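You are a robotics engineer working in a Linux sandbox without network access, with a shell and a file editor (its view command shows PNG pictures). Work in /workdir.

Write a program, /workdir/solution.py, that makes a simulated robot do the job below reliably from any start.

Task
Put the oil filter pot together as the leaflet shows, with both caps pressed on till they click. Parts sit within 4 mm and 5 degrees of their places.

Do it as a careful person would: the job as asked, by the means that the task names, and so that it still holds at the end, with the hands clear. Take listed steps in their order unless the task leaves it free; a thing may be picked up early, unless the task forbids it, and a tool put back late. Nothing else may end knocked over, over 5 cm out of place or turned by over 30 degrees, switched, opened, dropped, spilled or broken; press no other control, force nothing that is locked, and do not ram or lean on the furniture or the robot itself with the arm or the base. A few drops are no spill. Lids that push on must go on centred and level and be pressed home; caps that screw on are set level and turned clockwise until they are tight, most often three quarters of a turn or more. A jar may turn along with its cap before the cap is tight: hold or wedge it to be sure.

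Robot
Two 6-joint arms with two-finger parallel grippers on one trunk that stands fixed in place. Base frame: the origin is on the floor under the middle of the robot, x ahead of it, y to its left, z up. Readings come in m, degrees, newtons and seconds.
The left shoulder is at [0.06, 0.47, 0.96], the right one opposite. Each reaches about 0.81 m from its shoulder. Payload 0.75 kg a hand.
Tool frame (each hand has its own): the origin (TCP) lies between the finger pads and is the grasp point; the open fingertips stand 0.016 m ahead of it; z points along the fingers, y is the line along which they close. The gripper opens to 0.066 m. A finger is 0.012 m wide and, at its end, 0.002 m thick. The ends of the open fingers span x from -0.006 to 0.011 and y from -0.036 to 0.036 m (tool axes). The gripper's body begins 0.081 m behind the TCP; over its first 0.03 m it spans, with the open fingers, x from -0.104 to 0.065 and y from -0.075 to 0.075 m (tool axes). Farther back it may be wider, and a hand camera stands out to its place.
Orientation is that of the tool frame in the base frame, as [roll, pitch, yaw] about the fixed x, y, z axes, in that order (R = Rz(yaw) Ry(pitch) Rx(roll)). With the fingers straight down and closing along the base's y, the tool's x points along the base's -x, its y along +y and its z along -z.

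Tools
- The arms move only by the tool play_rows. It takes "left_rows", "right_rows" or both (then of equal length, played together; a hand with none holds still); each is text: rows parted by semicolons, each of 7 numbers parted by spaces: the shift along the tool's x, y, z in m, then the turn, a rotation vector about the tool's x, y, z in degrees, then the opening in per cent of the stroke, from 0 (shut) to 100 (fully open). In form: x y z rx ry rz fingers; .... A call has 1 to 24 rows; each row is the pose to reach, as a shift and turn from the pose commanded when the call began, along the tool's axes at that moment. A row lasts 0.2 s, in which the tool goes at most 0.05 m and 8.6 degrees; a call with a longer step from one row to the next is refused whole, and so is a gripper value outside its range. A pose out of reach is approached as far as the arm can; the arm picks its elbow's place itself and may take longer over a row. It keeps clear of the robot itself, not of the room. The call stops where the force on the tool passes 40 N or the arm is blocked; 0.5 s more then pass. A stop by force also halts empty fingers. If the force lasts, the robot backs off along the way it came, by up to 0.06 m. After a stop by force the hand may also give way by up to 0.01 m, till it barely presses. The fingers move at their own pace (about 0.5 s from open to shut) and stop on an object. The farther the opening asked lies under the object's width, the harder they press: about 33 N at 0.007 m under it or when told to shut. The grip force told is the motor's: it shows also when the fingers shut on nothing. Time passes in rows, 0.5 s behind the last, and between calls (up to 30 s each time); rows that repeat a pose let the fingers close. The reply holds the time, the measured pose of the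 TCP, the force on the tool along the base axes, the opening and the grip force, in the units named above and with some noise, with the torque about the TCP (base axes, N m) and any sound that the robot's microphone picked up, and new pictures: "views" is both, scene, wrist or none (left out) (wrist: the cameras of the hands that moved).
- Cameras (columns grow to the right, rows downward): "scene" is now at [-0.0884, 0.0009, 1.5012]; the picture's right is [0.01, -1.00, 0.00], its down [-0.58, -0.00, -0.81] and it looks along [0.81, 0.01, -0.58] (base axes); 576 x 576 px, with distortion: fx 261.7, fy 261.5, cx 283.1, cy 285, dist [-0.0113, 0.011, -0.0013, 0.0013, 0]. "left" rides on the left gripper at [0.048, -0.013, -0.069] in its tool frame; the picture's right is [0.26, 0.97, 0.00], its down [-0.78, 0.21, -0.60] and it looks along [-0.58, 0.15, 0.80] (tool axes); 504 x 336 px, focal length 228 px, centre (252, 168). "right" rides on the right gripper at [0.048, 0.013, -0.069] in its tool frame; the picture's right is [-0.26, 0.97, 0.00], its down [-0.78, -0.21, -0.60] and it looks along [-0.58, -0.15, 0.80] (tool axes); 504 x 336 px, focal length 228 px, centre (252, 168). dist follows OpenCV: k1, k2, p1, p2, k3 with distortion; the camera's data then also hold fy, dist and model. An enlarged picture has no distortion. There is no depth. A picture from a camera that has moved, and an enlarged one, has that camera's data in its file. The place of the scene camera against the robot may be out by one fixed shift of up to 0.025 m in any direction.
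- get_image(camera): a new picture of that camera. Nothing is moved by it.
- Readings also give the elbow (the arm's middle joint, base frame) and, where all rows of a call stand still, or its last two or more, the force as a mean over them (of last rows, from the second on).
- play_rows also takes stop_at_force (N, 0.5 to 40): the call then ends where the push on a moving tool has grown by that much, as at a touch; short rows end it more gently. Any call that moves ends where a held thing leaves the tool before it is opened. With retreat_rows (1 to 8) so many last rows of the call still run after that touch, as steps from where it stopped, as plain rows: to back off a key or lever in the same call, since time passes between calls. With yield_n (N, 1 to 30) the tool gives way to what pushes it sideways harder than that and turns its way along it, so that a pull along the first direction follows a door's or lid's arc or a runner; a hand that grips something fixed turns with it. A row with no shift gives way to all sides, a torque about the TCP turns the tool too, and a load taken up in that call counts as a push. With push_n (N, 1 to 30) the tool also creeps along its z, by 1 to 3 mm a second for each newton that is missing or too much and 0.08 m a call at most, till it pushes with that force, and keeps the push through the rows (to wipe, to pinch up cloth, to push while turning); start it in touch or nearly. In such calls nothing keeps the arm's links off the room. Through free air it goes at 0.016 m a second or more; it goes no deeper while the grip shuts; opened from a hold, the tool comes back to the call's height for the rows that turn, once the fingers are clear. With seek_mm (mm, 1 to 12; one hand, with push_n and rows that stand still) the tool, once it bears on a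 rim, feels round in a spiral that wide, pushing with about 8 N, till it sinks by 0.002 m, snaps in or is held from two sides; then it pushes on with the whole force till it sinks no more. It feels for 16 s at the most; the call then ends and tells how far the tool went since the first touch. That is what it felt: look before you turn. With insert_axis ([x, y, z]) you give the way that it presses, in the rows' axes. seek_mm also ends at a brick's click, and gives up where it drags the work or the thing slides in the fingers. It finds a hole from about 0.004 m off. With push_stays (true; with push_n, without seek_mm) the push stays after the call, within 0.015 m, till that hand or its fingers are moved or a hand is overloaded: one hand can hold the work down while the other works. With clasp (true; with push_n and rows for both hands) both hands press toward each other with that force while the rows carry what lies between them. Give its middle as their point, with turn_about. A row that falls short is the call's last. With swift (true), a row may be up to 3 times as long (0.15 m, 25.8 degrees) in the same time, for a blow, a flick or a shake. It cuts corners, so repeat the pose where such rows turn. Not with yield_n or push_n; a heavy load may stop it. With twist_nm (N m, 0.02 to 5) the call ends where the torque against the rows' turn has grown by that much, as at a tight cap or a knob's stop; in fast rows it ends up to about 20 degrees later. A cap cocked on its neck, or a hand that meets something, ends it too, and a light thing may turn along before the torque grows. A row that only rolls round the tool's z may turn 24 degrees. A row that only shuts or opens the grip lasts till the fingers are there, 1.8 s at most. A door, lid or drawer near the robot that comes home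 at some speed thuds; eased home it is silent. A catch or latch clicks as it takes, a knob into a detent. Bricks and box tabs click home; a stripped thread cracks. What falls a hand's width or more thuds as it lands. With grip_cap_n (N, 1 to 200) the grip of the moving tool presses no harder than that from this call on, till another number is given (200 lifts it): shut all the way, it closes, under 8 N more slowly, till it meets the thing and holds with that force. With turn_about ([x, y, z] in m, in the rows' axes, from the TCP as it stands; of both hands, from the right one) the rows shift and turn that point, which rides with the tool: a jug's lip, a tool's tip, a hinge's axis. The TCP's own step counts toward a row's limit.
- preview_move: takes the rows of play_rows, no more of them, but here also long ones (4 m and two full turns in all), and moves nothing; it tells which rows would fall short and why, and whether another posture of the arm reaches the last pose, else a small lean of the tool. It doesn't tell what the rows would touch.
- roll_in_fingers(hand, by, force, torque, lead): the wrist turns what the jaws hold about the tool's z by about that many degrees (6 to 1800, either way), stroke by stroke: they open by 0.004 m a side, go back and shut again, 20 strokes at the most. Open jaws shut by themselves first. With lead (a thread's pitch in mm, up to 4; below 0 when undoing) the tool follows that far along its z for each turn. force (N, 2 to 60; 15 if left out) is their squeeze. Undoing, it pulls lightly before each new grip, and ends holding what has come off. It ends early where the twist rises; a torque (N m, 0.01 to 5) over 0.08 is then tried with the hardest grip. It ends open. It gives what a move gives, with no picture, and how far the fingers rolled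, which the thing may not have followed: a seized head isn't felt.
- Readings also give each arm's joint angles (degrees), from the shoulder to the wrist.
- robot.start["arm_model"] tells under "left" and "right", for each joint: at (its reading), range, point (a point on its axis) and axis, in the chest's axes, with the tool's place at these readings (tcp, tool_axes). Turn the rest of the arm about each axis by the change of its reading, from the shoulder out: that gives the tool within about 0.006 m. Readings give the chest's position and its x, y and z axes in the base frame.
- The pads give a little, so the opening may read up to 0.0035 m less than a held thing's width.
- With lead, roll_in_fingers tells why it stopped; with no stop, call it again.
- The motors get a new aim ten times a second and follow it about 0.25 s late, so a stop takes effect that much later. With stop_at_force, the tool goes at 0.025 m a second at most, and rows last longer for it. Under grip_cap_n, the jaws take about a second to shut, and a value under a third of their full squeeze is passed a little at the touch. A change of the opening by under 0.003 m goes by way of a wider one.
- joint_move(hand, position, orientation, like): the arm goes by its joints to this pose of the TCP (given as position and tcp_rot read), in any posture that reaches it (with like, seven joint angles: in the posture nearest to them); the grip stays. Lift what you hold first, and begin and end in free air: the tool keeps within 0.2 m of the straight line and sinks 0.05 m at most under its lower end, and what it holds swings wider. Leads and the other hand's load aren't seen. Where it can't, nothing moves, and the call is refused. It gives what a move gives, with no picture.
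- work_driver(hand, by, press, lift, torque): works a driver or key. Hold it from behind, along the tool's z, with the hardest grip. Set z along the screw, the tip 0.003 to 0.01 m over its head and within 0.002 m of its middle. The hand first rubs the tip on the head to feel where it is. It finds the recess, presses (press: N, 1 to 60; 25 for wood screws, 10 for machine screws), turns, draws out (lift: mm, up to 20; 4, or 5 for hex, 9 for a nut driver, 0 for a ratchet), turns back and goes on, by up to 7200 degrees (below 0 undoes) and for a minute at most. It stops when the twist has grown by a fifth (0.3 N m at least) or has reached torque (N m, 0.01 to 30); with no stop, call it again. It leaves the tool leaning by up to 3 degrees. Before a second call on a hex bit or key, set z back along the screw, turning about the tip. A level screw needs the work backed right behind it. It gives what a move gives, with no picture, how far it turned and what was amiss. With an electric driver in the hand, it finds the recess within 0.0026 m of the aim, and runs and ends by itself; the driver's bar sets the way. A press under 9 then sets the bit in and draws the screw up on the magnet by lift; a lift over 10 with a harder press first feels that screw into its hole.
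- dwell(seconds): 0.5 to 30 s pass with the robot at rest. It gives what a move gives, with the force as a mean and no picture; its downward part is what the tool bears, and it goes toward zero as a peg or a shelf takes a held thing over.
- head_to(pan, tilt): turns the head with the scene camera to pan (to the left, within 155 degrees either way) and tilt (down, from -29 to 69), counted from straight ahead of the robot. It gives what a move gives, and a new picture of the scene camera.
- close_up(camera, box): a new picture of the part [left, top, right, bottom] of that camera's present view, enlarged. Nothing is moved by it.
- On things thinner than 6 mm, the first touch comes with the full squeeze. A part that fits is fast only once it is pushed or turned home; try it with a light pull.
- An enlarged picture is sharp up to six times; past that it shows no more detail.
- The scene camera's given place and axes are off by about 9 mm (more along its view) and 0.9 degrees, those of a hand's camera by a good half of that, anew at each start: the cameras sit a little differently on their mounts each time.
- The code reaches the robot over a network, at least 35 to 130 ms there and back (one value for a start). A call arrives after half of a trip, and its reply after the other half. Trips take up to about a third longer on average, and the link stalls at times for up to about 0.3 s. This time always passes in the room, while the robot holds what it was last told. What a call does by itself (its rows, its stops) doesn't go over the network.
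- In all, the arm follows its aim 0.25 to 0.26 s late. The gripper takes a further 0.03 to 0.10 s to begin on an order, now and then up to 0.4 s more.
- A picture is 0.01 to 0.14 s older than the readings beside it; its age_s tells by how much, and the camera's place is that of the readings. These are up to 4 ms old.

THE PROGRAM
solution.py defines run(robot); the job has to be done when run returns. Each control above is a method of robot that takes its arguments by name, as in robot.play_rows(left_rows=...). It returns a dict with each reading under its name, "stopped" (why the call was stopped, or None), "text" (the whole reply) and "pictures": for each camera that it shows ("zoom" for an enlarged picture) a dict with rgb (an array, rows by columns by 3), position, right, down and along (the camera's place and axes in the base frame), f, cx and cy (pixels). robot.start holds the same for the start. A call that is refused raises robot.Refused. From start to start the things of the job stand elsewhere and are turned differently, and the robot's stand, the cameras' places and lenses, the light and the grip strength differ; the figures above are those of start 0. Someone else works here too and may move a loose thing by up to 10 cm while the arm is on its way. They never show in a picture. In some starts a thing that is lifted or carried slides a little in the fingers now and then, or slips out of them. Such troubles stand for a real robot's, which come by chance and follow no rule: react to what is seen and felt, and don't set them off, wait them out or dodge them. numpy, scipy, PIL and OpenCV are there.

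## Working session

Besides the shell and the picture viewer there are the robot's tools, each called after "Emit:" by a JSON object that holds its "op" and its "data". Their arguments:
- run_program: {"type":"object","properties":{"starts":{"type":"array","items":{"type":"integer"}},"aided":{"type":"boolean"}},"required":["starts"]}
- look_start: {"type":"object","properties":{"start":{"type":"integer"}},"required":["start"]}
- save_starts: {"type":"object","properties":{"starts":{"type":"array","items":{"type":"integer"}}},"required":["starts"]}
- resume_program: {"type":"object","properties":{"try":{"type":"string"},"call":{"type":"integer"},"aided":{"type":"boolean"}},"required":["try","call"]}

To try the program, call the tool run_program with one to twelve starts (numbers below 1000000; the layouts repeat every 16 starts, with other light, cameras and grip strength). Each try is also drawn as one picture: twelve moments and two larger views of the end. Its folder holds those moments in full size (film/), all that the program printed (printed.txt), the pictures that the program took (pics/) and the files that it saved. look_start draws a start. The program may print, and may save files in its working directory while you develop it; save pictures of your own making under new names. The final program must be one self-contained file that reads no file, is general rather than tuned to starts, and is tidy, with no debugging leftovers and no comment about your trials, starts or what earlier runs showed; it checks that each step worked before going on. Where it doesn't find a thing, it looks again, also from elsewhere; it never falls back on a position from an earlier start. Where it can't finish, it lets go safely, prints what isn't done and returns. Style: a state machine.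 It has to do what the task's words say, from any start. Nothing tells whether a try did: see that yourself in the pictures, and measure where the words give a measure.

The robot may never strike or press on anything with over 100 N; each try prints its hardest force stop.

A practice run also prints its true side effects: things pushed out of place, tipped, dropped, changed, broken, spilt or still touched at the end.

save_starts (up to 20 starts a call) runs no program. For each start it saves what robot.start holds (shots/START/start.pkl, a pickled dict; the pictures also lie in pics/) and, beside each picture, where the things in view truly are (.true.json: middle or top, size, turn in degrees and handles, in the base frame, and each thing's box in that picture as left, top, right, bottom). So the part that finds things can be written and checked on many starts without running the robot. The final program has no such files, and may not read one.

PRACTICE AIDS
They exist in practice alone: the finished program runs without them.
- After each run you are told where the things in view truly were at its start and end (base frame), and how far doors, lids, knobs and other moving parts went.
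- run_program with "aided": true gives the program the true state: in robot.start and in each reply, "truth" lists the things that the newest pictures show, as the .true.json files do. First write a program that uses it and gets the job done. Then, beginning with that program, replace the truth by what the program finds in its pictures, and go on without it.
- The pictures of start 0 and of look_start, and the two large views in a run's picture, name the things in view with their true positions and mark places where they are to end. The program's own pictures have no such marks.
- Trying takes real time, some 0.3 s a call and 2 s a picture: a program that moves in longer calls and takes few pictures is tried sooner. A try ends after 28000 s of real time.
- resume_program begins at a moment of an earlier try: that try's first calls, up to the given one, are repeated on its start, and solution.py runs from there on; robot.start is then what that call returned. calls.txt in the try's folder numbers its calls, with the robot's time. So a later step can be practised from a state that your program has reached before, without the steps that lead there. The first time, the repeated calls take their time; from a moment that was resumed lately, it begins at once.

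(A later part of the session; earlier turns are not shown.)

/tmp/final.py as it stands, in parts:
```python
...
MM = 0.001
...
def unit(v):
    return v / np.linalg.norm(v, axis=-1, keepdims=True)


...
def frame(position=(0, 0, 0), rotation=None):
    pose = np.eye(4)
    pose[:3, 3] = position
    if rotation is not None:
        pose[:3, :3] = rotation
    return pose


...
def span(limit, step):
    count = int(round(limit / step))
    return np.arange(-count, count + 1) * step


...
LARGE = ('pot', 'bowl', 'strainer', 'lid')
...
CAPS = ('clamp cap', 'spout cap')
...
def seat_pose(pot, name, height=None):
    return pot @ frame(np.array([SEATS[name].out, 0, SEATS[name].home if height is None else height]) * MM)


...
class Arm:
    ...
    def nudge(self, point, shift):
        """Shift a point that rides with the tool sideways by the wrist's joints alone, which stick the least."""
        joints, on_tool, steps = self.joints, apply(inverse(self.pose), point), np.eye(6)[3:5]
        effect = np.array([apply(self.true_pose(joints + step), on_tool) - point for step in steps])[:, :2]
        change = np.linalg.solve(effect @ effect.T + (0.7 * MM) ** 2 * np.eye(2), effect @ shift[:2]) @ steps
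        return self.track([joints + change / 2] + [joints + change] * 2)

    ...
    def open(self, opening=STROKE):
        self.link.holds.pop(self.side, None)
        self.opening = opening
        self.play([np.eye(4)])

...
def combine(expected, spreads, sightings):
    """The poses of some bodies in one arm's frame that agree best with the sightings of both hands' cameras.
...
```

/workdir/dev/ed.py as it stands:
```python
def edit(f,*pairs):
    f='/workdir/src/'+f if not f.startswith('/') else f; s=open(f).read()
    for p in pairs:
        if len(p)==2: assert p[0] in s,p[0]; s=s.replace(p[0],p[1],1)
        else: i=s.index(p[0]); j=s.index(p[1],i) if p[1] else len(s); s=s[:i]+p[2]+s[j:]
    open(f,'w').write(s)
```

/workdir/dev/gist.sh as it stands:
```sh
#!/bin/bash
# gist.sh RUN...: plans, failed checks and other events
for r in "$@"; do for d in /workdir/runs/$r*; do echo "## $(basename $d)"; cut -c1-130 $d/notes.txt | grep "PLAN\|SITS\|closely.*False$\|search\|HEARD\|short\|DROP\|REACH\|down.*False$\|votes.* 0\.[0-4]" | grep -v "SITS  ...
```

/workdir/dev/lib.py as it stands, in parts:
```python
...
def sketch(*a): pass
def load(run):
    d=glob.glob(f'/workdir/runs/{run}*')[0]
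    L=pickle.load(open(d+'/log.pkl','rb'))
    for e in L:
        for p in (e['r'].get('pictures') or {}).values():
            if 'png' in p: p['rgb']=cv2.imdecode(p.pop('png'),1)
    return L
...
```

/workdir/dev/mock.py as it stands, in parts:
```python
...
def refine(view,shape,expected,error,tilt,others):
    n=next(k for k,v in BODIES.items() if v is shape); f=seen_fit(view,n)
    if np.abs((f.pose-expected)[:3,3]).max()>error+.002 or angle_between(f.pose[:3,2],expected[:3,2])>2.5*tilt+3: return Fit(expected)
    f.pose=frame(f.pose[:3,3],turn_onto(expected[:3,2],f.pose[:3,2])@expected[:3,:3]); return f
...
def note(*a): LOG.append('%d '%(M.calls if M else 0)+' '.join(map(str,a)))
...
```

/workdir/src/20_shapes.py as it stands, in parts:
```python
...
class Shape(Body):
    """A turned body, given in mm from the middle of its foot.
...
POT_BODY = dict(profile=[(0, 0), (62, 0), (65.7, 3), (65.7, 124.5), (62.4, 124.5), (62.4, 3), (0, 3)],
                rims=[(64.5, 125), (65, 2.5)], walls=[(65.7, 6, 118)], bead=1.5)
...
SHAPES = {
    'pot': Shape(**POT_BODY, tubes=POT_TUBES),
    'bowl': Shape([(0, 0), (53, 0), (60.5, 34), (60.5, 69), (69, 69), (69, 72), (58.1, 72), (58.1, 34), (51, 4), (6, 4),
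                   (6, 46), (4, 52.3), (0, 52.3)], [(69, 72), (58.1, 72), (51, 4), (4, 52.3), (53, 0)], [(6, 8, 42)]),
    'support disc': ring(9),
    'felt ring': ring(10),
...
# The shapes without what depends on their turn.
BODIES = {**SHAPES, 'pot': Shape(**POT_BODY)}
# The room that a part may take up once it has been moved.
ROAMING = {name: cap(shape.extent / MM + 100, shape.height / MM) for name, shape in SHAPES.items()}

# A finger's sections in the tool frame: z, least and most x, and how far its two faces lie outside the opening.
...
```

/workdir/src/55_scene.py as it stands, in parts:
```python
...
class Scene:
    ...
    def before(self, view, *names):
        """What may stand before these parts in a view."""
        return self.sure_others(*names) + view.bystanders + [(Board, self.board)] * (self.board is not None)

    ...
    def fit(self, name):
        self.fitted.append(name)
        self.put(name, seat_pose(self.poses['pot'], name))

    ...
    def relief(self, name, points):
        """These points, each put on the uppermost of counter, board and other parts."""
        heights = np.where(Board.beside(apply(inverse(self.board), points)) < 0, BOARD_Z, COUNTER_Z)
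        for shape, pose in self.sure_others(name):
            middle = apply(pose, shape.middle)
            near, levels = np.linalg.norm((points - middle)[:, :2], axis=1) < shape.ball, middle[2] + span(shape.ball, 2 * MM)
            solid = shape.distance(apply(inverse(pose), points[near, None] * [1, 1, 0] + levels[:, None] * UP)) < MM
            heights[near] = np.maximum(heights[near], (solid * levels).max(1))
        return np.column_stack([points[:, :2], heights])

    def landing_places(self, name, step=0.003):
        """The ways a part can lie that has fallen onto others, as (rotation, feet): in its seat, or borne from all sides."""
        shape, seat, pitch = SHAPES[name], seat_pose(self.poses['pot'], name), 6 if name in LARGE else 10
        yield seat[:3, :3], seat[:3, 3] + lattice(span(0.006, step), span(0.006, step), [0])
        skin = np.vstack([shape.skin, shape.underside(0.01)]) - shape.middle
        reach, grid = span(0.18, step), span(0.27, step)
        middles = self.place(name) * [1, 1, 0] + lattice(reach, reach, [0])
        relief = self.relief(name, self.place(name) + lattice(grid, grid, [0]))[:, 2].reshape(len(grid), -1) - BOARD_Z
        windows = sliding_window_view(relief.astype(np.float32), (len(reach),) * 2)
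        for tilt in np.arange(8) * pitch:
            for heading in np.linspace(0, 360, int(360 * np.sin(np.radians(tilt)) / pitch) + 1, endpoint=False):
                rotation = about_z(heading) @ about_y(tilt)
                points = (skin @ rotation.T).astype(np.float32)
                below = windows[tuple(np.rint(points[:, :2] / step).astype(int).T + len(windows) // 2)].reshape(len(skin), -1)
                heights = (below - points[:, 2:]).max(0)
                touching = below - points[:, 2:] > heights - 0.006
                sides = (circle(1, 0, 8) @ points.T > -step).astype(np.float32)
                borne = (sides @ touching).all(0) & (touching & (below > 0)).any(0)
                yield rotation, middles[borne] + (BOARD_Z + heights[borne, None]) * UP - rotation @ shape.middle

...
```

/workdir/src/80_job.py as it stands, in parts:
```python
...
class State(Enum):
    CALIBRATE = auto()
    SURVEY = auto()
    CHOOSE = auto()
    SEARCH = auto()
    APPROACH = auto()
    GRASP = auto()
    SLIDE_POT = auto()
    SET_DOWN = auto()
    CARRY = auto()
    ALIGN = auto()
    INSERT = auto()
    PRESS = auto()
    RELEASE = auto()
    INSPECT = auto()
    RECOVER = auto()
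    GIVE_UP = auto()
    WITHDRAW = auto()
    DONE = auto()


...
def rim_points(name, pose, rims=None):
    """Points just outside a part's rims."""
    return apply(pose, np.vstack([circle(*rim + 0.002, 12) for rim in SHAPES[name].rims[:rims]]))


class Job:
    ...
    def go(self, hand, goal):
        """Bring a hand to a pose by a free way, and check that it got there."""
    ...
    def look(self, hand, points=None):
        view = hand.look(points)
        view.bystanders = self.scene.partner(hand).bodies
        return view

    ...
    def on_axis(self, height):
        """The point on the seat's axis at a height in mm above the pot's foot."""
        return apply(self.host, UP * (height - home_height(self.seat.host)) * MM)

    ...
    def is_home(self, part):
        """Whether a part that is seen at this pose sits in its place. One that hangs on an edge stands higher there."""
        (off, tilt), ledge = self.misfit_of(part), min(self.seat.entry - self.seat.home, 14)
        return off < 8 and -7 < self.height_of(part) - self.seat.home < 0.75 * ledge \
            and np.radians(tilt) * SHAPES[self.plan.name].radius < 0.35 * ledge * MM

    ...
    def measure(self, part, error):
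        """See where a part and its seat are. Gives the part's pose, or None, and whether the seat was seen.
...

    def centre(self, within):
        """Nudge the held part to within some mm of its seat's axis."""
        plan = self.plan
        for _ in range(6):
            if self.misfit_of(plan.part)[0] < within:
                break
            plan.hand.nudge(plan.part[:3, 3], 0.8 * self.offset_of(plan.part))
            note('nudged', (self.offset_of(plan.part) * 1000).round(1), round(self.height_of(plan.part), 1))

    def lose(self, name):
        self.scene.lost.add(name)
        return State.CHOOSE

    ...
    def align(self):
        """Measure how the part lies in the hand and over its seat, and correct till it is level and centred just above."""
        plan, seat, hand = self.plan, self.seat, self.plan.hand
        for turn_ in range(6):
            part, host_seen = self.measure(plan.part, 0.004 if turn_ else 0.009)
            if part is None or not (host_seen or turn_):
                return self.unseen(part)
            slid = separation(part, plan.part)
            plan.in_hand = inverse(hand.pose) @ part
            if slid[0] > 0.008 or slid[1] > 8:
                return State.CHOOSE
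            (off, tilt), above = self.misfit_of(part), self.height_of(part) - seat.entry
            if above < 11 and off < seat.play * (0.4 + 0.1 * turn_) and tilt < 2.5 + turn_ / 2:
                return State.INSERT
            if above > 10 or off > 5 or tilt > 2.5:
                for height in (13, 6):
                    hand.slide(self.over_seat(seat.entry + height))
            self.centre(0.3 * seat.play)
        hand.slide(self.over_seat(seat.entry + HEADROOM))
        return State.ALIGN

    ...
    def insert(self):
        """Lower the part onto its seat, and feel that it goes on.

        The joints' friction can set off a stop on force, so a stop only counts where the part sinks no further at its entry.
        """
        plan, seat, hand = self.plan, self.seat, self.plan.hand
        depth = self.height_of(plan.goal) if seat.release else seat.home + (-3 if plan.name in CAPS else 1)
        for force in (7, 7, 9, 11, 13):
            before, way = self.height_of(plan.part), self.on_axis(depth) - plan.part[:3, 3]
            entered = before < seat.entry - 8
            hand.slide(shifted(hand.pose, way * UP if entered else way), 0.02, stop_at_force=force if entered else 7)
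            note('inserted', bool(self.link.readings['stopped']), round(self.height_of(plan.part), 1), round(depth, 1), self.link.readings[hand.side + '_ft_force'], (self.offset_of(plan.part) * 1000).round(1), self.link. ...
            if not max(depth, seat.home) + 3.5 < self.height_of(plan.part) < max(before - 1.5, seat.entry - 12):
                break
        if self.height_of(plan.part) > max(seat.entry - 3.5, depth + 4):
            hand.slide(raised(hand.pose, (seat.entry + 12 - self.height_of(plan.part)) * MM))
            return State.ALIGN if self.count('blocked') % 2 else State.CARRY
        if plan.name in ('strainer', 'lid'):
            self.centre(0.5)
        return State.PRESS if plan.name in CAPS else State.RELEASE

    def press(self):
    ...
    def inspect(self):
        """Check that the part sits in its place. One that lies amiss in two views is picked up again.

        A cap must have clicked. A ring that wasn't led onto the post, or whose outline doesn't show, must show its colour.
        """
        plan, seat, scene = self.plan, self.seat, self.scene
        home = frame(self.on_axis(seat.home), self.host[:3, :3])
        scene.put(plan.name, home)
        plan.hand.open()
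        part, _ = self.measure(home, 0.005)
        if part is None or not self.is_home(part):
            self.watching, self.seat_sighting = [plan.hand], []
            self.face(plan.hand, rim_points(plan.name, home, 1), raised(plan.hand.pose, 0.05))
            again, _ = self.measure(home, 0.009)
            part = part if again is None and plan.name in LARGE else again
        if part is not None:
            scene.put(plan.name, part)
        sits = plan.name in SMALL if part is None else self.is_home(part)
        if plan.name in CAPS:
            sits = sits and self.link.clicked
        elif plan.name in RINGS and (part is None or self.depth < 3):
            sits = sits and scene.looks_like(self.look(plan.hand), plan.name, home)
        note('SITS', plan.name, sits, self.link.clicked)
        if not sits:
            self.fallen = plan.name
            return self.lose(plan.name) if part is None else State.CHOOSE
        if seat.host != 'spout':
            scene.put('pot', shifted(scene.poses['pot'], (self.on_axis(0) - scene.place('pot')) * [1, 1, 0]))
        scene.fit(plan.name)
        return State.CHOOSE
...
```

```bash
cd /workdir && cp -r src /tmp/src_ctx12 && cd dev && python3 - <<'P'
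from ed import edit
edit('20_shapes.py', ("""BODIES = {**SHAPES, 'pot': Shape(**POT_BODY)}
""", """BODIES = {**SHAPES, 'pot': Shape(**POT_BODY)}
# What shows of the pot's body under the flanges of the parts in it.
POT_WALL = Shape(POT_BODY['profile'], POT_BODY['rims'][1:], [(65.7, 6, 105)])
"""))
edit('55_scene.py', ("""            near, levels = np.linalg.norm((points - middle)[:, :2], axis=1) < shape.ball, middle[2] + span(shape.ball, 2 * MM)
""", """            near = np.linalg.norm((points - middle)[:, :2], axis=1) < shape.ball
            levels = middle[2] + span(shape.ball, 2 * MM)
"""), ("""                below = windows[tuple(np.rint(points[:, :2] / step).astype(int).T + len(windows) // 2)].reshape(len(skin), -1)
""", """                rows, columns = np.rint(points[:, :2] / step).astype(int).T + len(windows) // 2
                below = windows[rows, columns].reshape(len(skin), -1)
"""))
edit('80_job.py', ("""    def lose(self, name):
""", """    def eccentricity(self):
        \"\"\"The shift that brings a large part in its seat onto the pot's own axis, as the hand that looks on sees it.\"\"\"
        name, scene, pot = self.plan.name, self.scene, frame(self.on_axis(0), self.host[:3, :3])
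        home = seat_pose(pot, name)
        view = self.look(self.watching[-1], np.vstack([rim_points(name, home), rim_points('pot', pot)]))
        others = scene.before(view, 'pot', name, *scene.fitted)
        fits = [refine(view, SHAPES[name], home, 0.009, 2, others),
                refine(view, POT_WALL, pot, 0.009, 1.5, others + [(SHAPES[name], home)])]
        sightings = [(index, SHAPES[name].radius, view.eye, fit, True) for index, fit in enumerate(fits) if fit.credible]
        part, _ = combine([home, pot], [[2 * MM, 2 * MM, 0.7 * MM, 0.7, 0.7], [0.1 * MM] * 3 + [0.1] * 2], sightings)
        note('ECC', name, ((home - part)[:3, 3] * 1000).round(1), [(round(f.support, 2), round(f.least, 2), round(f.seen, 2)) for f in fits], unit(view.eye - home[:3, 3]).round(2))
        sketch(view, name, fits[0], others)
        sketch(view, 'pot', fits[1], others)
        return (home - part)[:3, 3] * [1, 1, 0]

    def lose(self, name):
"""), ("""        if plan.name in ('strainer', 'lid'):
            self.centre(0.5)
        return State.PRESS if plan.name in CAPS else State.RELEASE
""", """        return State.PRESS if plan.name in CAPS else State.CENTRE if plan.name in LARGE else State.RELEASE

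    def centre_state(self):
        \"\"\"The play of the large parts adds up, so shift each onto the pot's own axis before it is let go.\"\"\"
        for _ in range(3):
            shift = self.eccentricity()
            if np.linalg.norm(shift) < 1.2 * MM:
                break
            self.plan.hand.nudge(self.plan.part[:3, 3], shift)
        return State.RELEASE
"""), ("    PRESS = auto()\n", "    CENTRE = auto()\n    PRESS = auto()\n"),
("""        part, _ = self.measure(home, 0.005)
        if part is None or not self.is_home(part):
""", """        part, _ = self.measure(home, 0.005)
        note('after', plan.name in LARGE and self.eccentricity().round(4))
        if part is None or not self.is_home(part):
"""))
import re
p='/workdir/src/80_job.py'; s=open(p).read()
s=s.replace('def centre(self, within)','def close_in(self, within)').replace('self.centre(0.3','self.close_in(0.3').replace('def centre_state','def centre')
open(p,'w').write(s)
P
cd .. && grep -n "centre" src/80_job.py && cat dev/mock.py | head -80; dev/mk.sh
```

```text
402:        centred = plan.in_hand[1, 3]
404:        plan.in_hand[1, 3] = centred
453:        """Measure how the part lies in the hand and over its seat, and correct till it is level and centred just above."""
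503:    def centre(self):
# a toy world for trying the state machine offline
from cover import *
import json
START=load('008_start9')[0]['r']
class Mock:
    class Refused(Exception): pass
    def __init__(s,k,seed=0,troubles=()):
        s.rng=np.random.default_rng(seed); s.T=layout(k); s.board=s.T.pop('board'); s.troubles=dict(troubles)
        if 'clamp cap' not in s.T: s.T['clamp cap']=frame((*(s.T['pot'][:2,3]+(.1,.02)),COUNTER_Z))
        s.start=START; s.link=Link(s); s.arms={h:Hand(s.link,h) for h in('left','right')}
        s.q={h:a.joints for h,a in s.arms.items()}; s.cmd={h:a.reading for h,a in s.arms.items()}; s.gap={h:STROKE for h in s.arms}
        s.held={}; s.seated=[]; s.time=0; s.calls=0; s.pics=0; s.worst=(1,None); s.state=None; s.snapped=set(); s.carried=0
        s.scene=Scene(list(s.arms.values())); s.scene.board=s.board; s.scene.poses=s.T
    def pose(s,h): return s.arms[h].forward(s.q[h])
    def floor(s,n,P):
        if n in SEATS and level_distance(P,seat_pose(s.T['pot'],n))<.012:
            return s.T['pot'][2,3]+(SEATS[n].home if level_distance(P,seat_pose(s.T['pot'],n))<SEATS[n].play*MM else SEATS[n].entry)*MM
        return BOARD_Z if (np.abs(apply(inverse(s.board),P[:3,3])[:2])<BOARD_HALF).all() else COUNTER_Z
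    def let_go(s,h,scatter=0):
        n,_=s.held.pop(h); P=s.T[n]; z=s.floor(n,P)
        if n in SEATS and abs(z-s.T['pot'][2,3]-SEATS[n].home*MM)<1e-6: s.T[n]=seat_pose(s.T['pot'],n); s.seated.append(n)
        else:
            if P[2,3]-z>.006: note('   MOCK fell',n,round((P[2,3]-z)*1000))
            s.T[n]=frame((*P[:2,3],z),about_z(bearing(P[:,0])))
            if scatter: s.displace(n,scatter)
    def displace(s,n,d):
        for _ in range(2000):
            P=shifted(s.T[n],heading(s.rng.uniform(0,360))*s.rng.uniform(.3*d,d)); d+=.0001; P=frame((*P[:2,3],BOARD_Z),about_z(bearing(P[:,0])))
            if (np.abs(apply(inverse(s.board),P[:3,3])[:2])<BOARD_HALF-.5*SHAPES[n].radius).all() and all(np.linalg.norm(apply(p,sh.skin)[:,None,:2]-apply(P,SHAPES[n].skin)[:,:2],axis=2).min()>.01 and level_distance(p,P)>.06 for o,p in s.T.items() for sh in [SHAPES[o]] if o!=n and o not in s.seated and o not in [x[0] for x in s.held.values()]): break
        note('   MOCK moved',n,((P-s.T[n])[:3,3]*1000).round()); s.T[n]=P
        for o in s.seated: s.T[o]=seat_pose(s.T['pot'],o)
    def play_rows(s,left_rows=None,right_rows=None,stop_at_force=None,push_n=None,insert_axis=None):
        h='left' if left_rows else 'right'; a=s.arms[h]; rows=np.array([r.split() for r in (left_rows or right_rows).split(';')],float)
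        assert len(rows)<=24; base=s.cmd[h]; last=np.eye(4); stopped=None; heard=None; s.calls+=1; s.time+=.5
        steps=[frame(r[:3],turn(r[3:6])) for r in rows]
        for p,q in zip([np.eye(4)]+steps,steps):
            d,ang=separation(p,q)
            if d>.05 or ang>8.6: raise s.Refused('step %.3f %.1f'%(d,ang))
        for r,st in zip(rows,steps):
            s.time+=.2; s.cmd[h]=base@st; want=a.solve(s.cmd[h]); old=s.q[h]
            if (want<JOINT_LIMITS[0]-[3,3,20,3,4,3]).any() or (want>JOINT_LIMITS[1]+3).any(): note('   MOCK limit',want.round())
            band=DEAD_BAND*s.rng.uniform(.8,1.3,6); s.q[h]=np.clip(old,want-band,want+band); tool=s.pose(h)
            if h in s.held:
                n,ih=s.held[h]; P=tool@ih; low=s.floor(n,P)-P[2,3]
                if low>0 and P[2,3]<s.T[n][2,3]+1e-4:
                    tool=raised(tool,low); s.q[h]=a.solve(tool); P=tool@ih
                    if stop_at_force and low>.003: stopped='force'; s.cmd[h]=raised(s.cmd[h],low-.002)
                s.carried+=np.linalg.norm((P-s.T[n])[:3,3]); s.T[n]=P
                if push_n and push_n>=12 and n in CAPS and n not in s.snapped and level_distance(P,seat_pose(s.T['pot'],n))<SEATS[n].play*MM: heard='snap'; s.snapped.add(n)
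                if s.troubles.get(n)=='slide' and s.carried>.08: del s.troubles[n]; s.held[h]=(n,frame((0,0,.005),about_y(12))@ih); note('   MOCK slide')
                if s.troubles.get(n)=='slip' and s.carried>.08: del s.troubles[n]; s.let_go(h,.04); s.gap[h]=0; stopped='left the tool'
            elif not s.held:
                for n in list(s.troubles):
                    if s.troubles[n]=='move' and s.state=='APPROACH' and np.linalg.norm(tool[:3,3]-s.T[n][:3,3])<.16 and s.job.plan.name==n: del s.troubles[n]; s.displace(n,.1)
            if s.troubles.get('pot')=='move2' and s.state=='CARRY' and len(s.seated)==s.troubles.get('after',0): del s.troubles['pot']; s.displace('pot',.08)
            o=r[6]/100*STROKE
            if h in s.held and o>s.gap[h]: s.let_go(h); s.gap[h]=o
            elif h not in s.held and o<1e-6 and s.gap[h]>0:
                s.gap[h]=0
                for n,P in s.T.items():
                    p=apply(inverse(P),apply(tool,(PINCH_X,0,.012))); H=HANDLING[n]
                    if abs(np.hypot(*p[:2])-abs(H.offsets[0])*MM)<.012 and H.tips[0]*MM-.002<p[2]<H.top*MM+.004 and n not in s.seated[:-1]:
                        ih=inverse(tool)@P; ih[1,3]=np.sign(ih[1,3])*abs(H.offsets[0])*MM; s.held[h]=(n,ih); s.gap[h]=(H.width-1)*MM; s.carried=0
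                        if n in s.seated: s.seated.remove(n)
            elif h not in s.held: s.gap[h]=o
            s.check(h,tool)
            if stopped: break
        R=dict(stopped=stopped,text='')
        for k,a in s.arms.items(): R.update({k+'_position':s.pose(k)[:3,3],k+'_joint angles':np.insert(s.q[k],2,0),k+'_finger_gap':s.gap[k],k+'_ft_force':[0,0,0]})
        if heard: R['heard']=heard
        s.link.readings=R; return R
    def check(s,h,tool):
        if s.state=='CALIBRATE': return
        n=s.held[h][0] if h in s.held else None; other='left' if h=='right' else 'right'
        near=s.state in('GRASP','RELEASE','SET_DOWN','INSERT','PRESS','INSPECT','RECOVER','ALIGN')
        skip=[n]+([s.job.plan.name] if near else [])
        B=[(SHAPES[o],p) for o,p in s.T.items() if o not in skip]+[(hand_shape(round(s.gap[other]/MM)),s.pose(other))]
        load=Plan(n,None,s.held[h][1],None,None,0,0) if n and s.state=='CARRY' else None
        c=clearance(s.scene,s.arms[h],[tool],s.gap[h],B,load)[0]
        if c<s.worst[0]: s.worst=(c,s.state,s.job.plan and s.job.plan.name,s.calls)
```

```bash
cd /workdir/dev && python3 - <<'P'
from ed import edit
edit('80_job.py', ("""        return State.PRESS if plan.name in CAPS else State.CENTRE if plan.name in LARGE else State.RELEASE
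""", """        if plan.name in CAPS:
            return State.PRESS
        return State.CENTRE if plan.name in ('strainer', 'lid') else State.RELEASE
"""))
P
cd .. && dev/mk.sh && sed -n 80,140p dev/mock.py
```

```text
        if c<s.worst[0]: s.worst=(c,s.state,s.job.plan and s.job.plan.name,s.calls)
        if c<0: note('   MOCK touch',round(c*1000,1),s.state)
class LightView(Lens):
    def coarse(s,*a): return s
M=None
def look(hand,points=None):
    M.pics+=1; M.time+=.3; v=LightView(Hand.FOCAL,Hand.PICTURE/2,Hand.PICTURE,hand.pose@hand.mount); v.hand=hand; v.bystanders=[]
    for p in finger_pieces(hand.gap): v.hide(apply(hand.pose,p))
    return v
Hand.look=look; Hand.close_up=lambda h,b:look(h); Hand.find_fingers=lambda *a:True
def truth(n): return seat_pose(M.T['pot'],'spout cap',0) if n=='spout' else M.T[n]
def seen_fit(view,n,noise=.0004):
    P=truth(n); others=[(BODIES[o] if n=='spout' else SHAPES[o],p) for o,p in M.T.items() if o!=n and not (n in M.seated+['pot'] and 0)]+view.bystanders
    pts,_,seen=visible_outline(view,BODIES[n],others)(P)
    if len(pts)<12 or np.linalg.norm(P[:3,3]-view.eye)>(SIGHT if noise>.0005 else .75): return Fit(P)
    return Fit(shifted(P,M.rng.normal(0,noise,3)),.85,seen,np.diag([1e-7]*3+[.2]*3),.7)
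def refine(view,shape,expected,error,tilt,others):
    n=next(k for k,v in BODIES.items() if v is shape); f=seen_fit(view,n)
    if np.abs((f.pose-expected)[:3,3]).max()>error+.002 or angle_between(f.pose[:3,2],expected[:3,2])>2.5*tilt+3: return Fit(expected)
    f.pose=frame(f.pose[:3,3],turn_onto(expected[:3,2],f.pose[:3,2])@expected[:3,:3]); return f
def recognise(s,view,n,around=None,radius=None,doubt=0):
    list(s.resting_places(n,.02,around,radius)); f=seen_fit(view,n,.001)
    if n in M.seated and n not in s.fitted: return []
    f.pose=frame(f.pose[:3,3],turn_onto(UP,f.pose[:3,2]))
    return [f] if f.seen>.45 and (around is None or np.linalg.norm((f.pose[:3,3]-around)[:2])<radius) else []
Scene.recognise=recognise; Scene.looks_like=lambda *a:True; Scene.learn_colours=lambda *a:None
def find_large(s,V): s.poses={n:shifted(M.T[n],M.rng.normal(0,.0012,3)*[1,1,0]) for n in LARGE}
def find_spout(s,V,h=0): s.put('pot',frame(s.place('pot'),about_z(bearing(M.T['pot'][:,0])+M.rng.normal(0,1))))
def find_board(s,V): s.board=M.board
Scene.find_large,Scene.find_spout,Scene.find_board=find_large,find_spout,find_board
LOG=[]
def note(*a): LOG.append('%d '%(M.calls if M else 0)+' '.join(map(str,a)))
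import lib; lib.refine=refine; lib.note=note
def trial(k,seed=0,troubles=()):
    global M
    LOG.clear(); M=Mock(k,seed,troubles); job=M.job=Job(M); st=State.CALIBRATE; t0=time.time(); import io,contextlib,traceback; out=io.StringIO()
    try:
      with contextlib.redirect_stdout(out):
        while st is not State.DONE: M.state=st.name; note('==',st.name,'%.0f'%(time.time()-t0)); st=job.step(st)
    except Exception: note(traceback.format_exc()); out.write('EXC '+traceback.format_exc()[-400:])
    open('/tmp/mock%d_%d.txt'%(k,seed),'w').write('\n'.join(LOG)+'\n')
    print(k,seed,dict(troubles),'OK' if M.seated==list(SEATS) else 'FAIL '+out.getvalue(),'sim %.0fs calls %d pics %d cpu %.0f'%(M.time,M.calls,M.pics,time.time()-t0),'worst %.1f'%(M.worst[0]*1000),M.worst[1:],'searches',sum('== SEARCH' in l for l in LOG),flush=True)
if __name__=='__main__':
    for a in sys.argv[1:]:
        k,_,seed=a.partition(':'); seed=int(seed or 0); tr={}
        if seed:
            r=np.random.default_rng(seed*100+int(k)); tr={str(n):str(r.choice(['move','slip','slide'])) for n in r.choice(list(SEATS),3,replace=False)}
            if seed%2==0: tr.update(pot='move2',after=int(r.integers(0,8)))
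        trial(int(k),seed,tr)
```

Emit:
{"op": "run_program", "data": {"starts": [40,33,34,36,37], "aided": true}}

```text
start 40: the program ran to its end; ended at 423 s after 244 calls; force stops 0; side effects: none; picture: runs/038_start40/film.png
truly, at the start (base frame, m): oil filter pot middle [0.47, -0.034, 0.988], turned -89.0 degrees; filter bowl middle [0.507, 0.406, 0.962], turned -167.0 degrees; support disc middle [0.438, 0.143, 0.93], turned -108.0 degrees; felt filter ring middle [0.485, 0.234, 0.931], turned 147.0 degrees; charcoal cartridge middle [0.375, 0.326, 0.935], turned 0.0 degrees; mesh strainer middle [0.458, -0.25, 0.941], turned -89.0 degrees; oil pot lid middle [0.46, -0.422, 0.951], turned -89.0 degrees; clamp cap middle [0.56, 0.247, 0.929], turned -165.0 degrees; spout cap middle [0.521, 0.13, 0.935], turned -146.0 degrees; oil pot board middle [0.455, -0.032, 0.92], turned -89.0 degrees; oil pot leaflet middle [0.468, -0.763, 1.047], turned -92.0 degrees
truly, at the end (base frame, m): oil filter pot middle [0.421, 0.012, 0.988], turned -64.0 degrees; filter bowl middle [0.421, 0.013, 1.018], turned 138.0 degrees; charcoal cartridge middle [0.421, 0.013, 1.014], turned -136.0 degrees; mesh strainer middle [0.42, 0.013, 1.055], turned -30.0 degrees; oil pot lid middle [0.42, 0.014, 1.075], turned -35.0 degrees; clamp cap middle [0.421, 0.013, 1.031], turned 116.0 degrees; spout cap middle [0.375, 0.108, 1.038], turned 178.0 degrees
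truly, parts that move: utensil drawer slides from 0 (shut) to 380 (open) mm: 0 at the start, 0 to 0 on the way, 0 at the end; middle drawer slides from 0 (shut) to 380 (open) mm: 0 at the start, 0 to 0 on the way, 0 at the end; narrow drawer slides from 0 (shut) to 380 (open) mm: 0 at the start, 0 to 0 on the way, 0 at the end
Done: all parts are in place, and both caps have clicked.

start 33: the program ran to its end; ended at 466 s after 261 calls; force stops 0; side effects: none; picture: runs/038_start33/film.png
truly, at the start (base frame, m): oil filter pot middle [0.46, 0.018, 0.988], turned -90.0 degrees; filter bowl middle [0.39, 0.444, 0.962], turned 106.0 degrees; support disc middle [0.36, 0.183, 0.93], turned -38.0 degrees; felt filter ring middle [0.53, 0.341, 0.931], turned -104.0 degrees; charcoal cartridge middle [0.539, 0.431, 0.935], turned -116.0 degrees; mesh strainer middle [0.42, -0.205, 0.941], turned -101.0 degrees; oil pot lid middle [0.44, -0.405, 0.951], turned -92.0 degrees; clamp cap middle [0.533, 0.211, 0.933], turned -34.0 degrees; spout cap middle [0.568, 0.133, 0.923], turned -140.0 degrees; oil pot leaflet middle [0.454, -0.705, 1.047], turned -90.0 degrees; oil pot board middle [0.445, 0.02, 0.92], turned -90.0 degrees; sheet of paper towel middle [0.655, -0.56, 0.914], its own corners [[0.58, -0.42, 0.914], [0.58, -0.7, 0.914], [0.73, -0.7, 0.914], [0.73, -0.42, 0.915]], 100% lying open
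truly, at the end (base frame, m): oil filter pot middle [0.406, 0.068, 0.988], turned -115.0 degrees; filter bowl middle [0.406, 0.069, 1.018], turned 42.0 degrees; support disc middle [0.407, 0.069, 0.99], turned -48.0 degrees; felt filter ring middle [0.406, 0.069, 1.0], turned 158.0 degrees; charcoal cartridge middle [0.406, 0.069, 1.014], turned 172.0 degrees; mesh strainer middle [0.407, 0.07, 1.055], turned -43.0 degrees; oil pot lid middle [0.407, 0.071, 1.075], turned 24.0 degrees; clamp cap middle [0.406, 0.069, 1.031], turned -11.0 degrees; spout cap middle [0.451, 0.164, 1.038], turned 148.0 degrees
truly, parts that move: utensil drawer slides from 0 (shut) to 380 (open) mm: 0 at the start, 0 to 0 on the way, 0 at the end; middle drawer slides from 0 (shut) to 380 (open) mm: 0 at the start, 0 to 0 on the way, 0 at the end; narrow drawer slides from 0 (shut) to 380 (open) mm: 0 at the start, 0 to 0 on the way, 0 at the end
Done: all parts are in place, and both caps have clicked.

start 34: the program ran to its end; ended at 224 s after 114 calls; force stops 0; side effects: none; picture: runs/038_start34/film.png
truly, at the start (base frame, m): oil filter pot middle [0.408, 0.077, 0.988], turned -90.0 degrees; filter bowl middle [0.345, 0.488, 0.962], turned 150.0 degrees; support disc middle [0.506, 0.425, 0.927], turned -116.0 degrees; felt filter ring middle [0.44, 0.319, 0.931], turned 169.0 degrees; charcoal cartridge middle [0.345, 0.345, 0.935], turned -90.0 degrees; mesh strainer middle [0.392, -0.138, 0.941], turned -90.0 degrees; oil pot lid middle [0.39, -0.31, 0.951], turned -90.0 degrees; spout cap middle [0.482, 0.254, 0.935], turned 104.0 degrees; oil pot leaflet middle [0.412, -0.664, 1.047], turned -93.0 degrees; oil pot board middle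 [0.393, 0.08, 0.92], turned -90.0 degrees; sheet of paper towel middle [0.605, -0.51, 0.914], its own corners [[0.53, -0.37, 0.914], [0.53, -0.65, 0.914], [0.68, -0.65, 0.914], [0.68, -0.37, 0.915]], 100% lying open; tongs middle [0.6, 0.195, 0.929], turned -86.0 degrees; fork middle [0.595, 0.475, 0.925], turned 78.0 degrees; utensil drawer middle [0.477, 0.332, 0.772], slid to 0.0 (shut 0.0, open 0.38); deep fryer heat dial middle [0.698, -0.615, 1.004], turned to 270.0 degrees (shut 270.0, open 0.0)
truly, at the end (base frame, m): oil filter pot middle [0.408, 0.077, 0.988], turned -90.0 degrees; filter bowl middle [0.408, 0.078, 1.018], turned 78.0 degrees; mesh strainer middle [0.392, -0.138, 0.941], turned -90.0 degrees; oil pot lid middle [0.39, -0.31, 0.951], turned -90.0 degrees; clamp cap middle [0.522, 0.042, 0.921], turned -93.0 degrees; spout cap middle [0.482, 0.254, 0.935], turned 104.0 degrees
truly, parts that move: utensil drawer slides from 0 (shut) to 380 (open) mm: 0 at the start, 0 to 0 on the way, 0 at the end; deep fryer heat dial turns from 270 (shut) to 0 (open) degrees: 270 at the start, 270 to 270 on the way, 270 at the end; middle drawer slides from 0 (shut) to 380 (open) mm: 0 at the start, 0 to 0 on the way, 0 at the end
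Trouble: there is no way to bring the clamp cap to its place.
Not done: clamp cap, strainer, lid, spout cap not in place.

start 36: the program ran to its end; ended at 569 s after 299 calls; force stops 0; side effects: none; picture: runs/038_start36/film.png
truly, at the start (base frame, m): oil filter pot middle [0.47, 0.072, 0.988], turned -89.0 degrees; filter bowl middle [0.433, 0.485, 0.962], turned 95.0 degrees; support disc middle [0.569, 0.251, 0.926], turned -92.0 degrees; felt filter ring middle [0.522, 0.348, 0.931], turned -152.0 degrees; charcoal cartridge middle [0.458, 0.257, 0.935], turned 89.0 degrees; mesh strainer middle [0.405, -0.144, 0.941], turned -96.0 degrees; oil pot lid middle [0.464, -0.316, 0.951], turned -89.0 degrees; spout cap middle [0.361, 0.073, 0.935], turned -88.0 degrees; oil pot leaflet middle [0.469, -0.652, 1.047], turned -92.0 degrees; oil pot board middle [0.455, 0.074, 0.92], turned -89.0 degrees; sheet of paper towel middle [0.655, -0.51, 0.914], its own corners [[0.58, -0.37, 0.914], [0.58, -0.65, 0.914], [0.73, -0.65, 0.914], [0.73, -0.37, 0.915]], 100% lying open; tongs middle [0.65, 0.195, 0.929], turned -86.0 degrees
truly, at the end (base frame, m): oil filter pot middle [0.47, 0.071, 0.988], turned -89.0 degrees; filter bowl middle [0.47, 0.072, 1.018], turned 48.0 degrees; mesh strainer middle [0.469, 0.072, 1.055], turned -132.0 degrees; oil pot lid middle [0.47, 0.073, 1.075], turned -38.0 degrees; clamp cap middle [0.47, 0.072, 1.031], turned -55.0 degrees; spout cap middle [0.468, 0.178, 1.038], turned -168.0 degrees
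truly, parts that move: utensil drawer slides from 0 (shut) to 380 (open) mm: 0 at the start, 0 to 0 on the way, 0 at the end; middle drawer slides from 0 (shut) to 380 (open) mm: 0 at the start, 0 to 0 on the way, 0 at the end
Done: all parts are in place, and both caps have clicked.

start 37: the program ran to its end; ended at 466 s after 256 calls; force stops 0; side effects: none; picture: runs/038_start37/film.png
truly, at the start (base frame, m): oil filter pot middle [0.465, 0.029, 0.988], turned -91.0 degrees; filter bowl middle [0.464, 0.45, 0.962], turned 1.0 degrees; support disc middle [0.558, 0.218, 0.929], turned 118.0 degrees; felt filter ring middle [0.535, 0.326, 0.931], turned 168.0 degrees; charcoal cartridge middle [0.38, 0.333, 0.935], turned -22.0 degrees; mesh strainer middle [0.446, -0.186, 0.941], turned -91.0 degrees; oil pot lid middle [0.414, -0.376, 0.951], turned -71.0 degrees; clamp cap middle [0.477, 0.21, 0.933], turned -148.0 degrees; spout cap middle [0.47, 0.272, 0.935], turned -8.0 degrees; oil pot leaflet middle [0.451, -0.717, 1.047], turned -89.0 degrees; oil pot board middle [0.45, 0.032, 0.92], turned -91.0 degrees; tongs middle [0.65, 0.145, 0.929], turned -86.0 degrees; sheet of paper towel middle [0.655, -0.56, 0.914], its own corners [[0.58, -0.42, 0.914], [0.58, -0.7, 0.914], [0.73, -0.7, 0.914], [0.73, -0.42, 0.915]], 100% lying open
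truly, at the end (base frame, m): oil filter pot middle [0.415, 0.076, 0.988], turned -92.0 degrees; filter bowl middle [0.415, 0.079, 1.018], turned -51.0 degrees; support disc middle [0.416, 0.078, 0.99], turned 39.0 degrees; felt filter ring middle [0.416, 0.078, 1.0], turned 142.0 degrees; charcoal cartridge middle [0.415, 0.079, 1.014], turned 156.0 degrees; mesh strainer middle [0.415, 0.079, 1.055], turned -36.0 degrees; oil pot lid middle [0.416, 0.08, 1.075], turned -13.0 degrees; spout cap middle [0.419, 0.182, 1.038], turned -30.0 degrees
truly, parts that move: utensil drawer slides from 0 (shut) to 380 (open) mm: 0 at the start, 0 to 0 on the way, 0 at the end; middle drawer slides from 0 (shut) to 380 (open) mm: 0 at the start, 0 to 0 on the way, 0 at the end; narrow drawer slides from 0 (shut) to 380 (open) mm: 0 at the start, 0 to 0 on the way, 0 at the end
Done: all parts are in place, and both caps have clicked.
```

```bash
cd /workdir && dev/gist.sh 038; grep -v "sup \|nudged\|go " runs/038_start34/notes.txt | cut -c1-250 | tail -70
```

```text
## 038_start33
25 pot L RELAY 1.9/25 ;37 search pot L 0.72 0.9 ;42 bowl L 1.5/20 ;65 support disc L 4.4/15 ;83 felt ring L 3.4/15 ;101 cartridge L 3.6/15 ;119 clamp cap L 1.6/10 ;122 closely L clamp cap False;125 closely L clamp cap False;125 search clamp cap L 0.73 0.58 ;127 clamp cap L 3.4/30 ;148 strainer R 4.5/40 ;173 lid R 5.3/45 ;182 DROPPED lid ;184 search lid R 0.66 0.8 ;187 lid R 5.3/45 ;229 spout cap L 3.8/20 ;
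## 038_start34
25 bowl L 1.5/20 ;48 support disc L 3.7/15 ;67 felt ring L 3.6/15 ;87 cartridge L 3.8/15 ;106 clamp cap L 4.0/30 ;108 closely L clamp cap False;110 closely L clamp cap False;110 search clamp cap L 0.75 0.58 ;
## 038_start36
25 bowl L 4.9/30 ;48 support disc L 5.1/25 ;67 felt ring L 4.8/25 ;87 cartridge L 5.2/25 ;103 cartridge L RELAY 9/58 ;104 DROPPED cartridge ;106 search cartridge L 0.67 0.76 ;109 cartridge L 4.7/25 ;129 clamp cap R RELAY 6.4/25 ;149 clamp cap L 4.3/35 ;154 closely L clamp cap False;156 closely L clamp cap False;156 search clamp cap L 0.88 0.81 ;158 clamp cap R RELAY 6.6/30 ;173 clamp cap L 4.3/35 ;198 strainer L 4.3/45 ;225 lid R 6.6/55 ;263 spout cap L 2.7/25 ;
## 038_start37
25 pot L RELAY 1.6/25 ;39 search pot L 0.72 0.85 ;44 bowl L 1.5/20 ;67 support disc L 7.1/30 ;86 felt ring L 3.4/15 ;108 cartridge L 3.6/15 ;130 clamp cap L 1.7/10 ;154 strainer R 4.6/45 ;181 lid R 5.4/50 ;217 spout cap L 0.5/0 ;
## 038_start40
25 pot R RELAY 1.9/30 ;38 search pot R 0.74 0.89 ;40 search pot R 0.69 0.89 ;45 bowl L 5.8/30 ;70 support disc L 5.1/25 ;88 felt ring L 5.2/25 ;110 cartridge L 5.1/25 ;135 clamp cap L 4.0/35 ;156 strainer R 3.7/30 ;183 lid R 4.3/35 ;209 spout cap L 1.4/10 ;
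48 ECC bowl [-0.8  0.3 -0.7] [(0.77, 0.74, 0.95), (0.76, 0.59, 0.89)] [-0.42 -0.51  0.75]
48 after [-0.0008  0.0003 -0.    ]
48 SITS bowl True False
48 == CHOOSE 308s cpu 55
48 PLAN support disc left True 3.7 lean 15 [ 405.   69. 1022.]
48 == APPROACH 308s cpu 55
50 closely left support disc [-1.6  1.6 -4.3  1.   0.1]
50 == GRASP 321s cpu 56
55 down False [ 0.7 -0.4  0.5] 0.0526 True
55 lift [ 8. 21.]
56 == CARRY 342s cpu 56
58 == ALIGN 355s cpu 56
59 measured [0, 1] [-2.3 -1.7 -0. ] 140.7 0.9
62 measured [0, 1] [-0.2  1.3  0. ] 113.4 0.9
62 == INSERT 366s cpu 58
63 inserted False 98.2 98.8 [6.1, -5.4, 1.4] [0.9 0.2 0. ] False
63 == RELEASE 370s cpu 58
65 == INSPECT 375s cpu 58
67 measured [0, 1] [0.6 0.2 0. ] 59.7 1.1
67 after False
67 SITS support disc True False
67 == CHOOSE 379s cpu 58
67 PLAN felt ring left True 3.6 lean 15 [ 405.   69. 1022.]
67 == APPROACH 379s cpu 59
70 closely left felt ring [-1.4 -2.6 -0.4  0.9 -2.2]
70 == GRASP 397s cpu 60
74 down False [ 0.7 -0.   2.5] 0.0516 True
74 lift [11. 28.]
75 == CARRY 415s cpu 60
77 == ALIGN 435s cpu 60
78 measured [0, 1] [-2.  -0.7 -0. ] 143.1 0.5
82 measured [0, 1] [0.1 1.4 0. ] 114.8 1.0
82 == INSERT 449s cpu 62
83 inserted False 101.4 98.6 [4.2, -5.2, 2.0] [-0.5  0.6 -0. ] False
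83 == RELEASE 456s cpu 62
85 == INSPECT 462s cpu 62
87 measured [0, 1] [-0.4  0.2 -0. ] 68.6 0.9
87 after False
87 SITS felt ring True False
87 == CHOOSE 464s cpu 62
87 PLAN cartridge left True 3.8 lean 15 [ 405.   69. 1020.]
87 == APPROACH 465s cpu 63
89 closely left cartridge [-0.7 -2.   4.1 -1.3  1.3]
89 == GRASP 474s cpu 64
95 down False [-0.5 -0.1 -0.2] 0.052 True
95 lift [12. 29.]
96 == CARRY 495s cpu 64
97 == ALIGN 509s cpu 64
98 measured [0, 1] [-1.8  1.8 -0. ] 139.1 1.2
101 measured [0, 1] [-0.8  0.2 -0. ] 114.7 0.9
101 == INSERT 519s cpu 65
102 inserted False 96.9 96.8 [3.9, -4.2, 0.3] [ 0.5 -0.3  0. ] False
102 == RELEASE 524s cpu 65
104 == INSPECT 533s cpu 65
106 measured [0, 1] [0.9 0.1 0. ] 78.5 4.1
106 after False
106 SITS cartridge True False
106 == CHOOSE 537s cpu 65
106 PLAN clamp cap left True 4.0 lean 30 [ 405.   69. 1023.]
106 == APPROACH 537s cpu 66
108 closely left clamp cap False
108 face left True
110 closely left clamp cap False
110 == SEARCH 562s cpu 70
110 search clamp cap left 0.75 0.58 [0.54 0.14 0.94]
112 closely left clamp cap [-0.1  0.4 -0.   1.5  0.1]
112 == CHOOSE 570s cpu 72
112 == GIVE_UP 570s cpu 73
112 == WITHDRAW 570s cpu 73
114 END there is no way to bring the clamp cap to its place
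```

View /workdir/runs/038_start34/film.png

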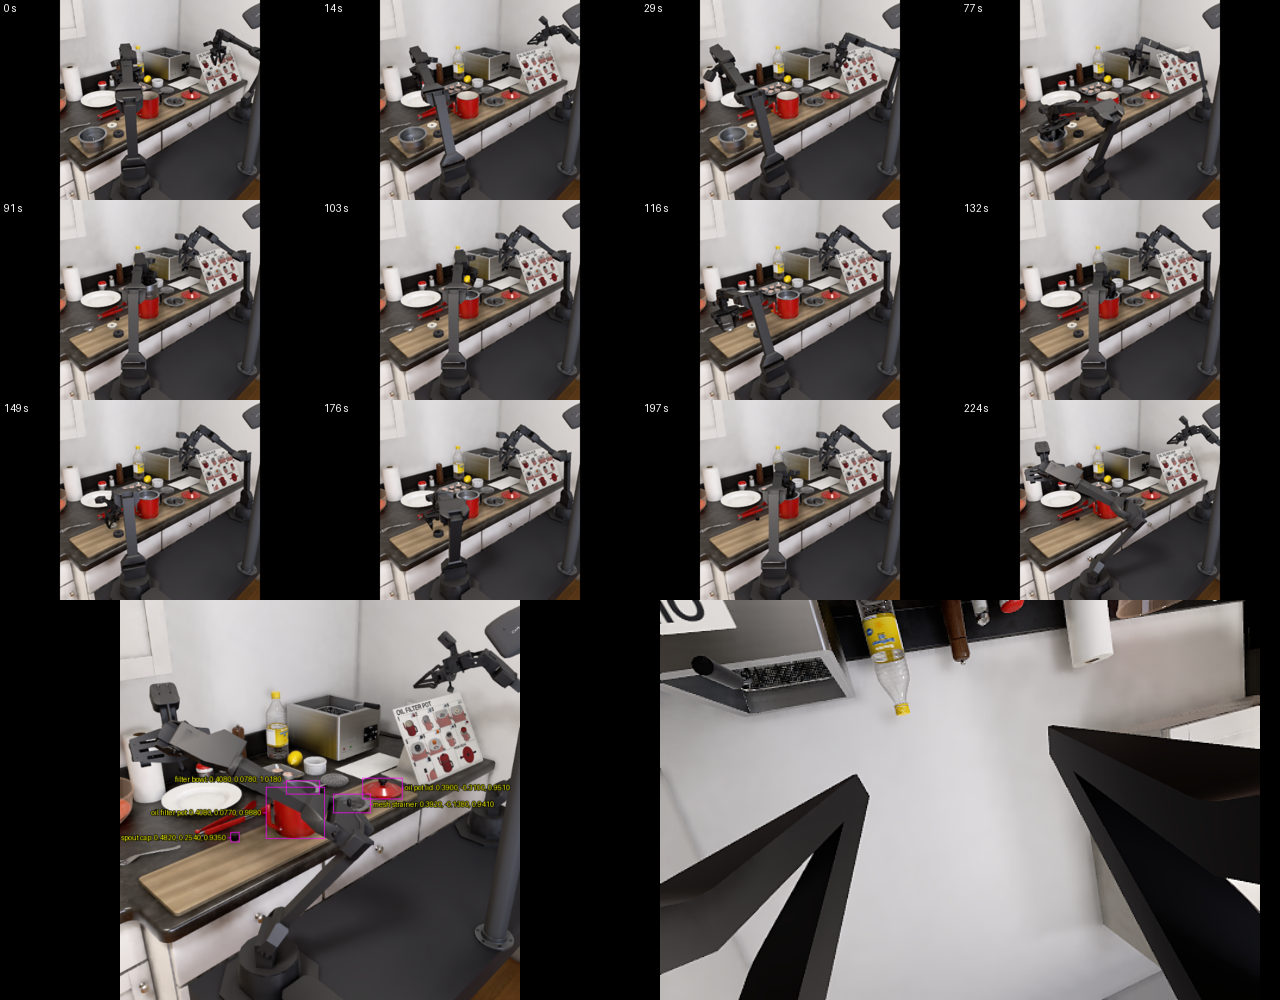

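```bash
cd /workdir/dev && export OMP_NUM_THREADS=1 OPENBLAS_NUM_THREADS=1 && cat > ecc.py <<'P'
from lib import *
import sys,re
for d in sorted(glob.glob('/workdir/runs/%s*'%sys.argv[1])):
    run=d.split('/')[-1]; L=load(run); N=open(d+'/notes.txt').read().split('\n'); print('##',run)
    for l in N:
        if ' ECC ' in l:
            c=int(l.split()[0]); T=L[c]['r'].get('truth'); 
            if isinstance(T,dict): T=T.get('things',T)
            t={x['name']:x for x in T}
            key={'bowl':'filter bowl','strainer':'mesh strainer','lid':'oil pot lid'}[l.split()[2]]
            if 'oil filter pot' in t and key in t:
                p=t['oil filter pot']; a=np.radians(p['turn'] if 'turn' in p else p['turn_deg'])
                ax=np.array(p['middle'][:2])-0.0023*np.array([np.cos(a),np.sin(a)])
                print(L[c]['tag'][:4],l[:110],'TRUE',((ax-t[key]['middle'][:2])*1000).round(1))
            else: print(l,list(t))
P
python3 - <<'P'
from lib import *
L=load('038_start40'); print([ (e['r'].get('truth')) for e in L if e['r'].get('truth')][-1])
P
```

```text
[{'name': 'oil filter pot', 'centre': [0.421, 0.012, 0.988], 'size': [0.23, 0.132, 0.125], 'yaw': -64.0, 'tilt': 0, 'foot_top_z': [0.926, 1.051]}, {'name': 'filter bowl', 'centre': [0.421, 0.013, 1.018], 'size': [0.138, 0.138, 0.072], 'yaw': 138.0, 'tilt': 0, 'foot_top_z': [0.982, 1.054]}, {'name': 'support disc', 'centre': [0.421, 0.013, 0.99], 'size': [0.054, 0.054, 0.009], 'yaw': -73.0, 'tilt': 0, 'foot_top_z': [0.986, 0.995]}, {'name': 'felt filter ring', 'centre': [0.421, 0.012, 1.0], 'size': [0.054, 0.054, 0.01], 'yaw': 1.0, 'tilt': 0, 'foot_top_z': [0.995, 1.005]}, {'name': 'charcoal cartridge', 'centre': [0.421, 0.013, 1.014], 'size': [0.054, 0.054, 0.018], 'yaw': -136.0, 'tilt': 0, 'foot_top_z':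 [1.005, 1.023]}, {'name': 'mesh strainer', 'centre': [0.42, 0.013, 1.055], 'size': [0.138, 0.138, 0.03], 'yaw': -30.0, 'tilt': 0, 'foot_top_z': [1.04, 1.07]}, {'name': 'oil pot lid', 'centre': [0.42, 0.014, 1.075], 'size': [0.138, 0.138, 0.051], 'yaw': -35.0, 'tilt': 0, 'foot_top_z': [1.05, 1.101]}, {'name': 'clamp cap', 'centre': [0.421, 0.013, 1.031], 'size': [0.034, 0.034, 0.014], 'yaw': 116.0, 'tilt': 0, 'foot_top_z': [1.024, 1.038]}, {'name': 'spout cap', 'centre': [0.375, 0.108, 1.038], 'size': [0.023, 0.023, 0.018], 'yaw': 178.0, 'tilt': 0, 'foot_top_z': [1.029, 1.047]}]
```

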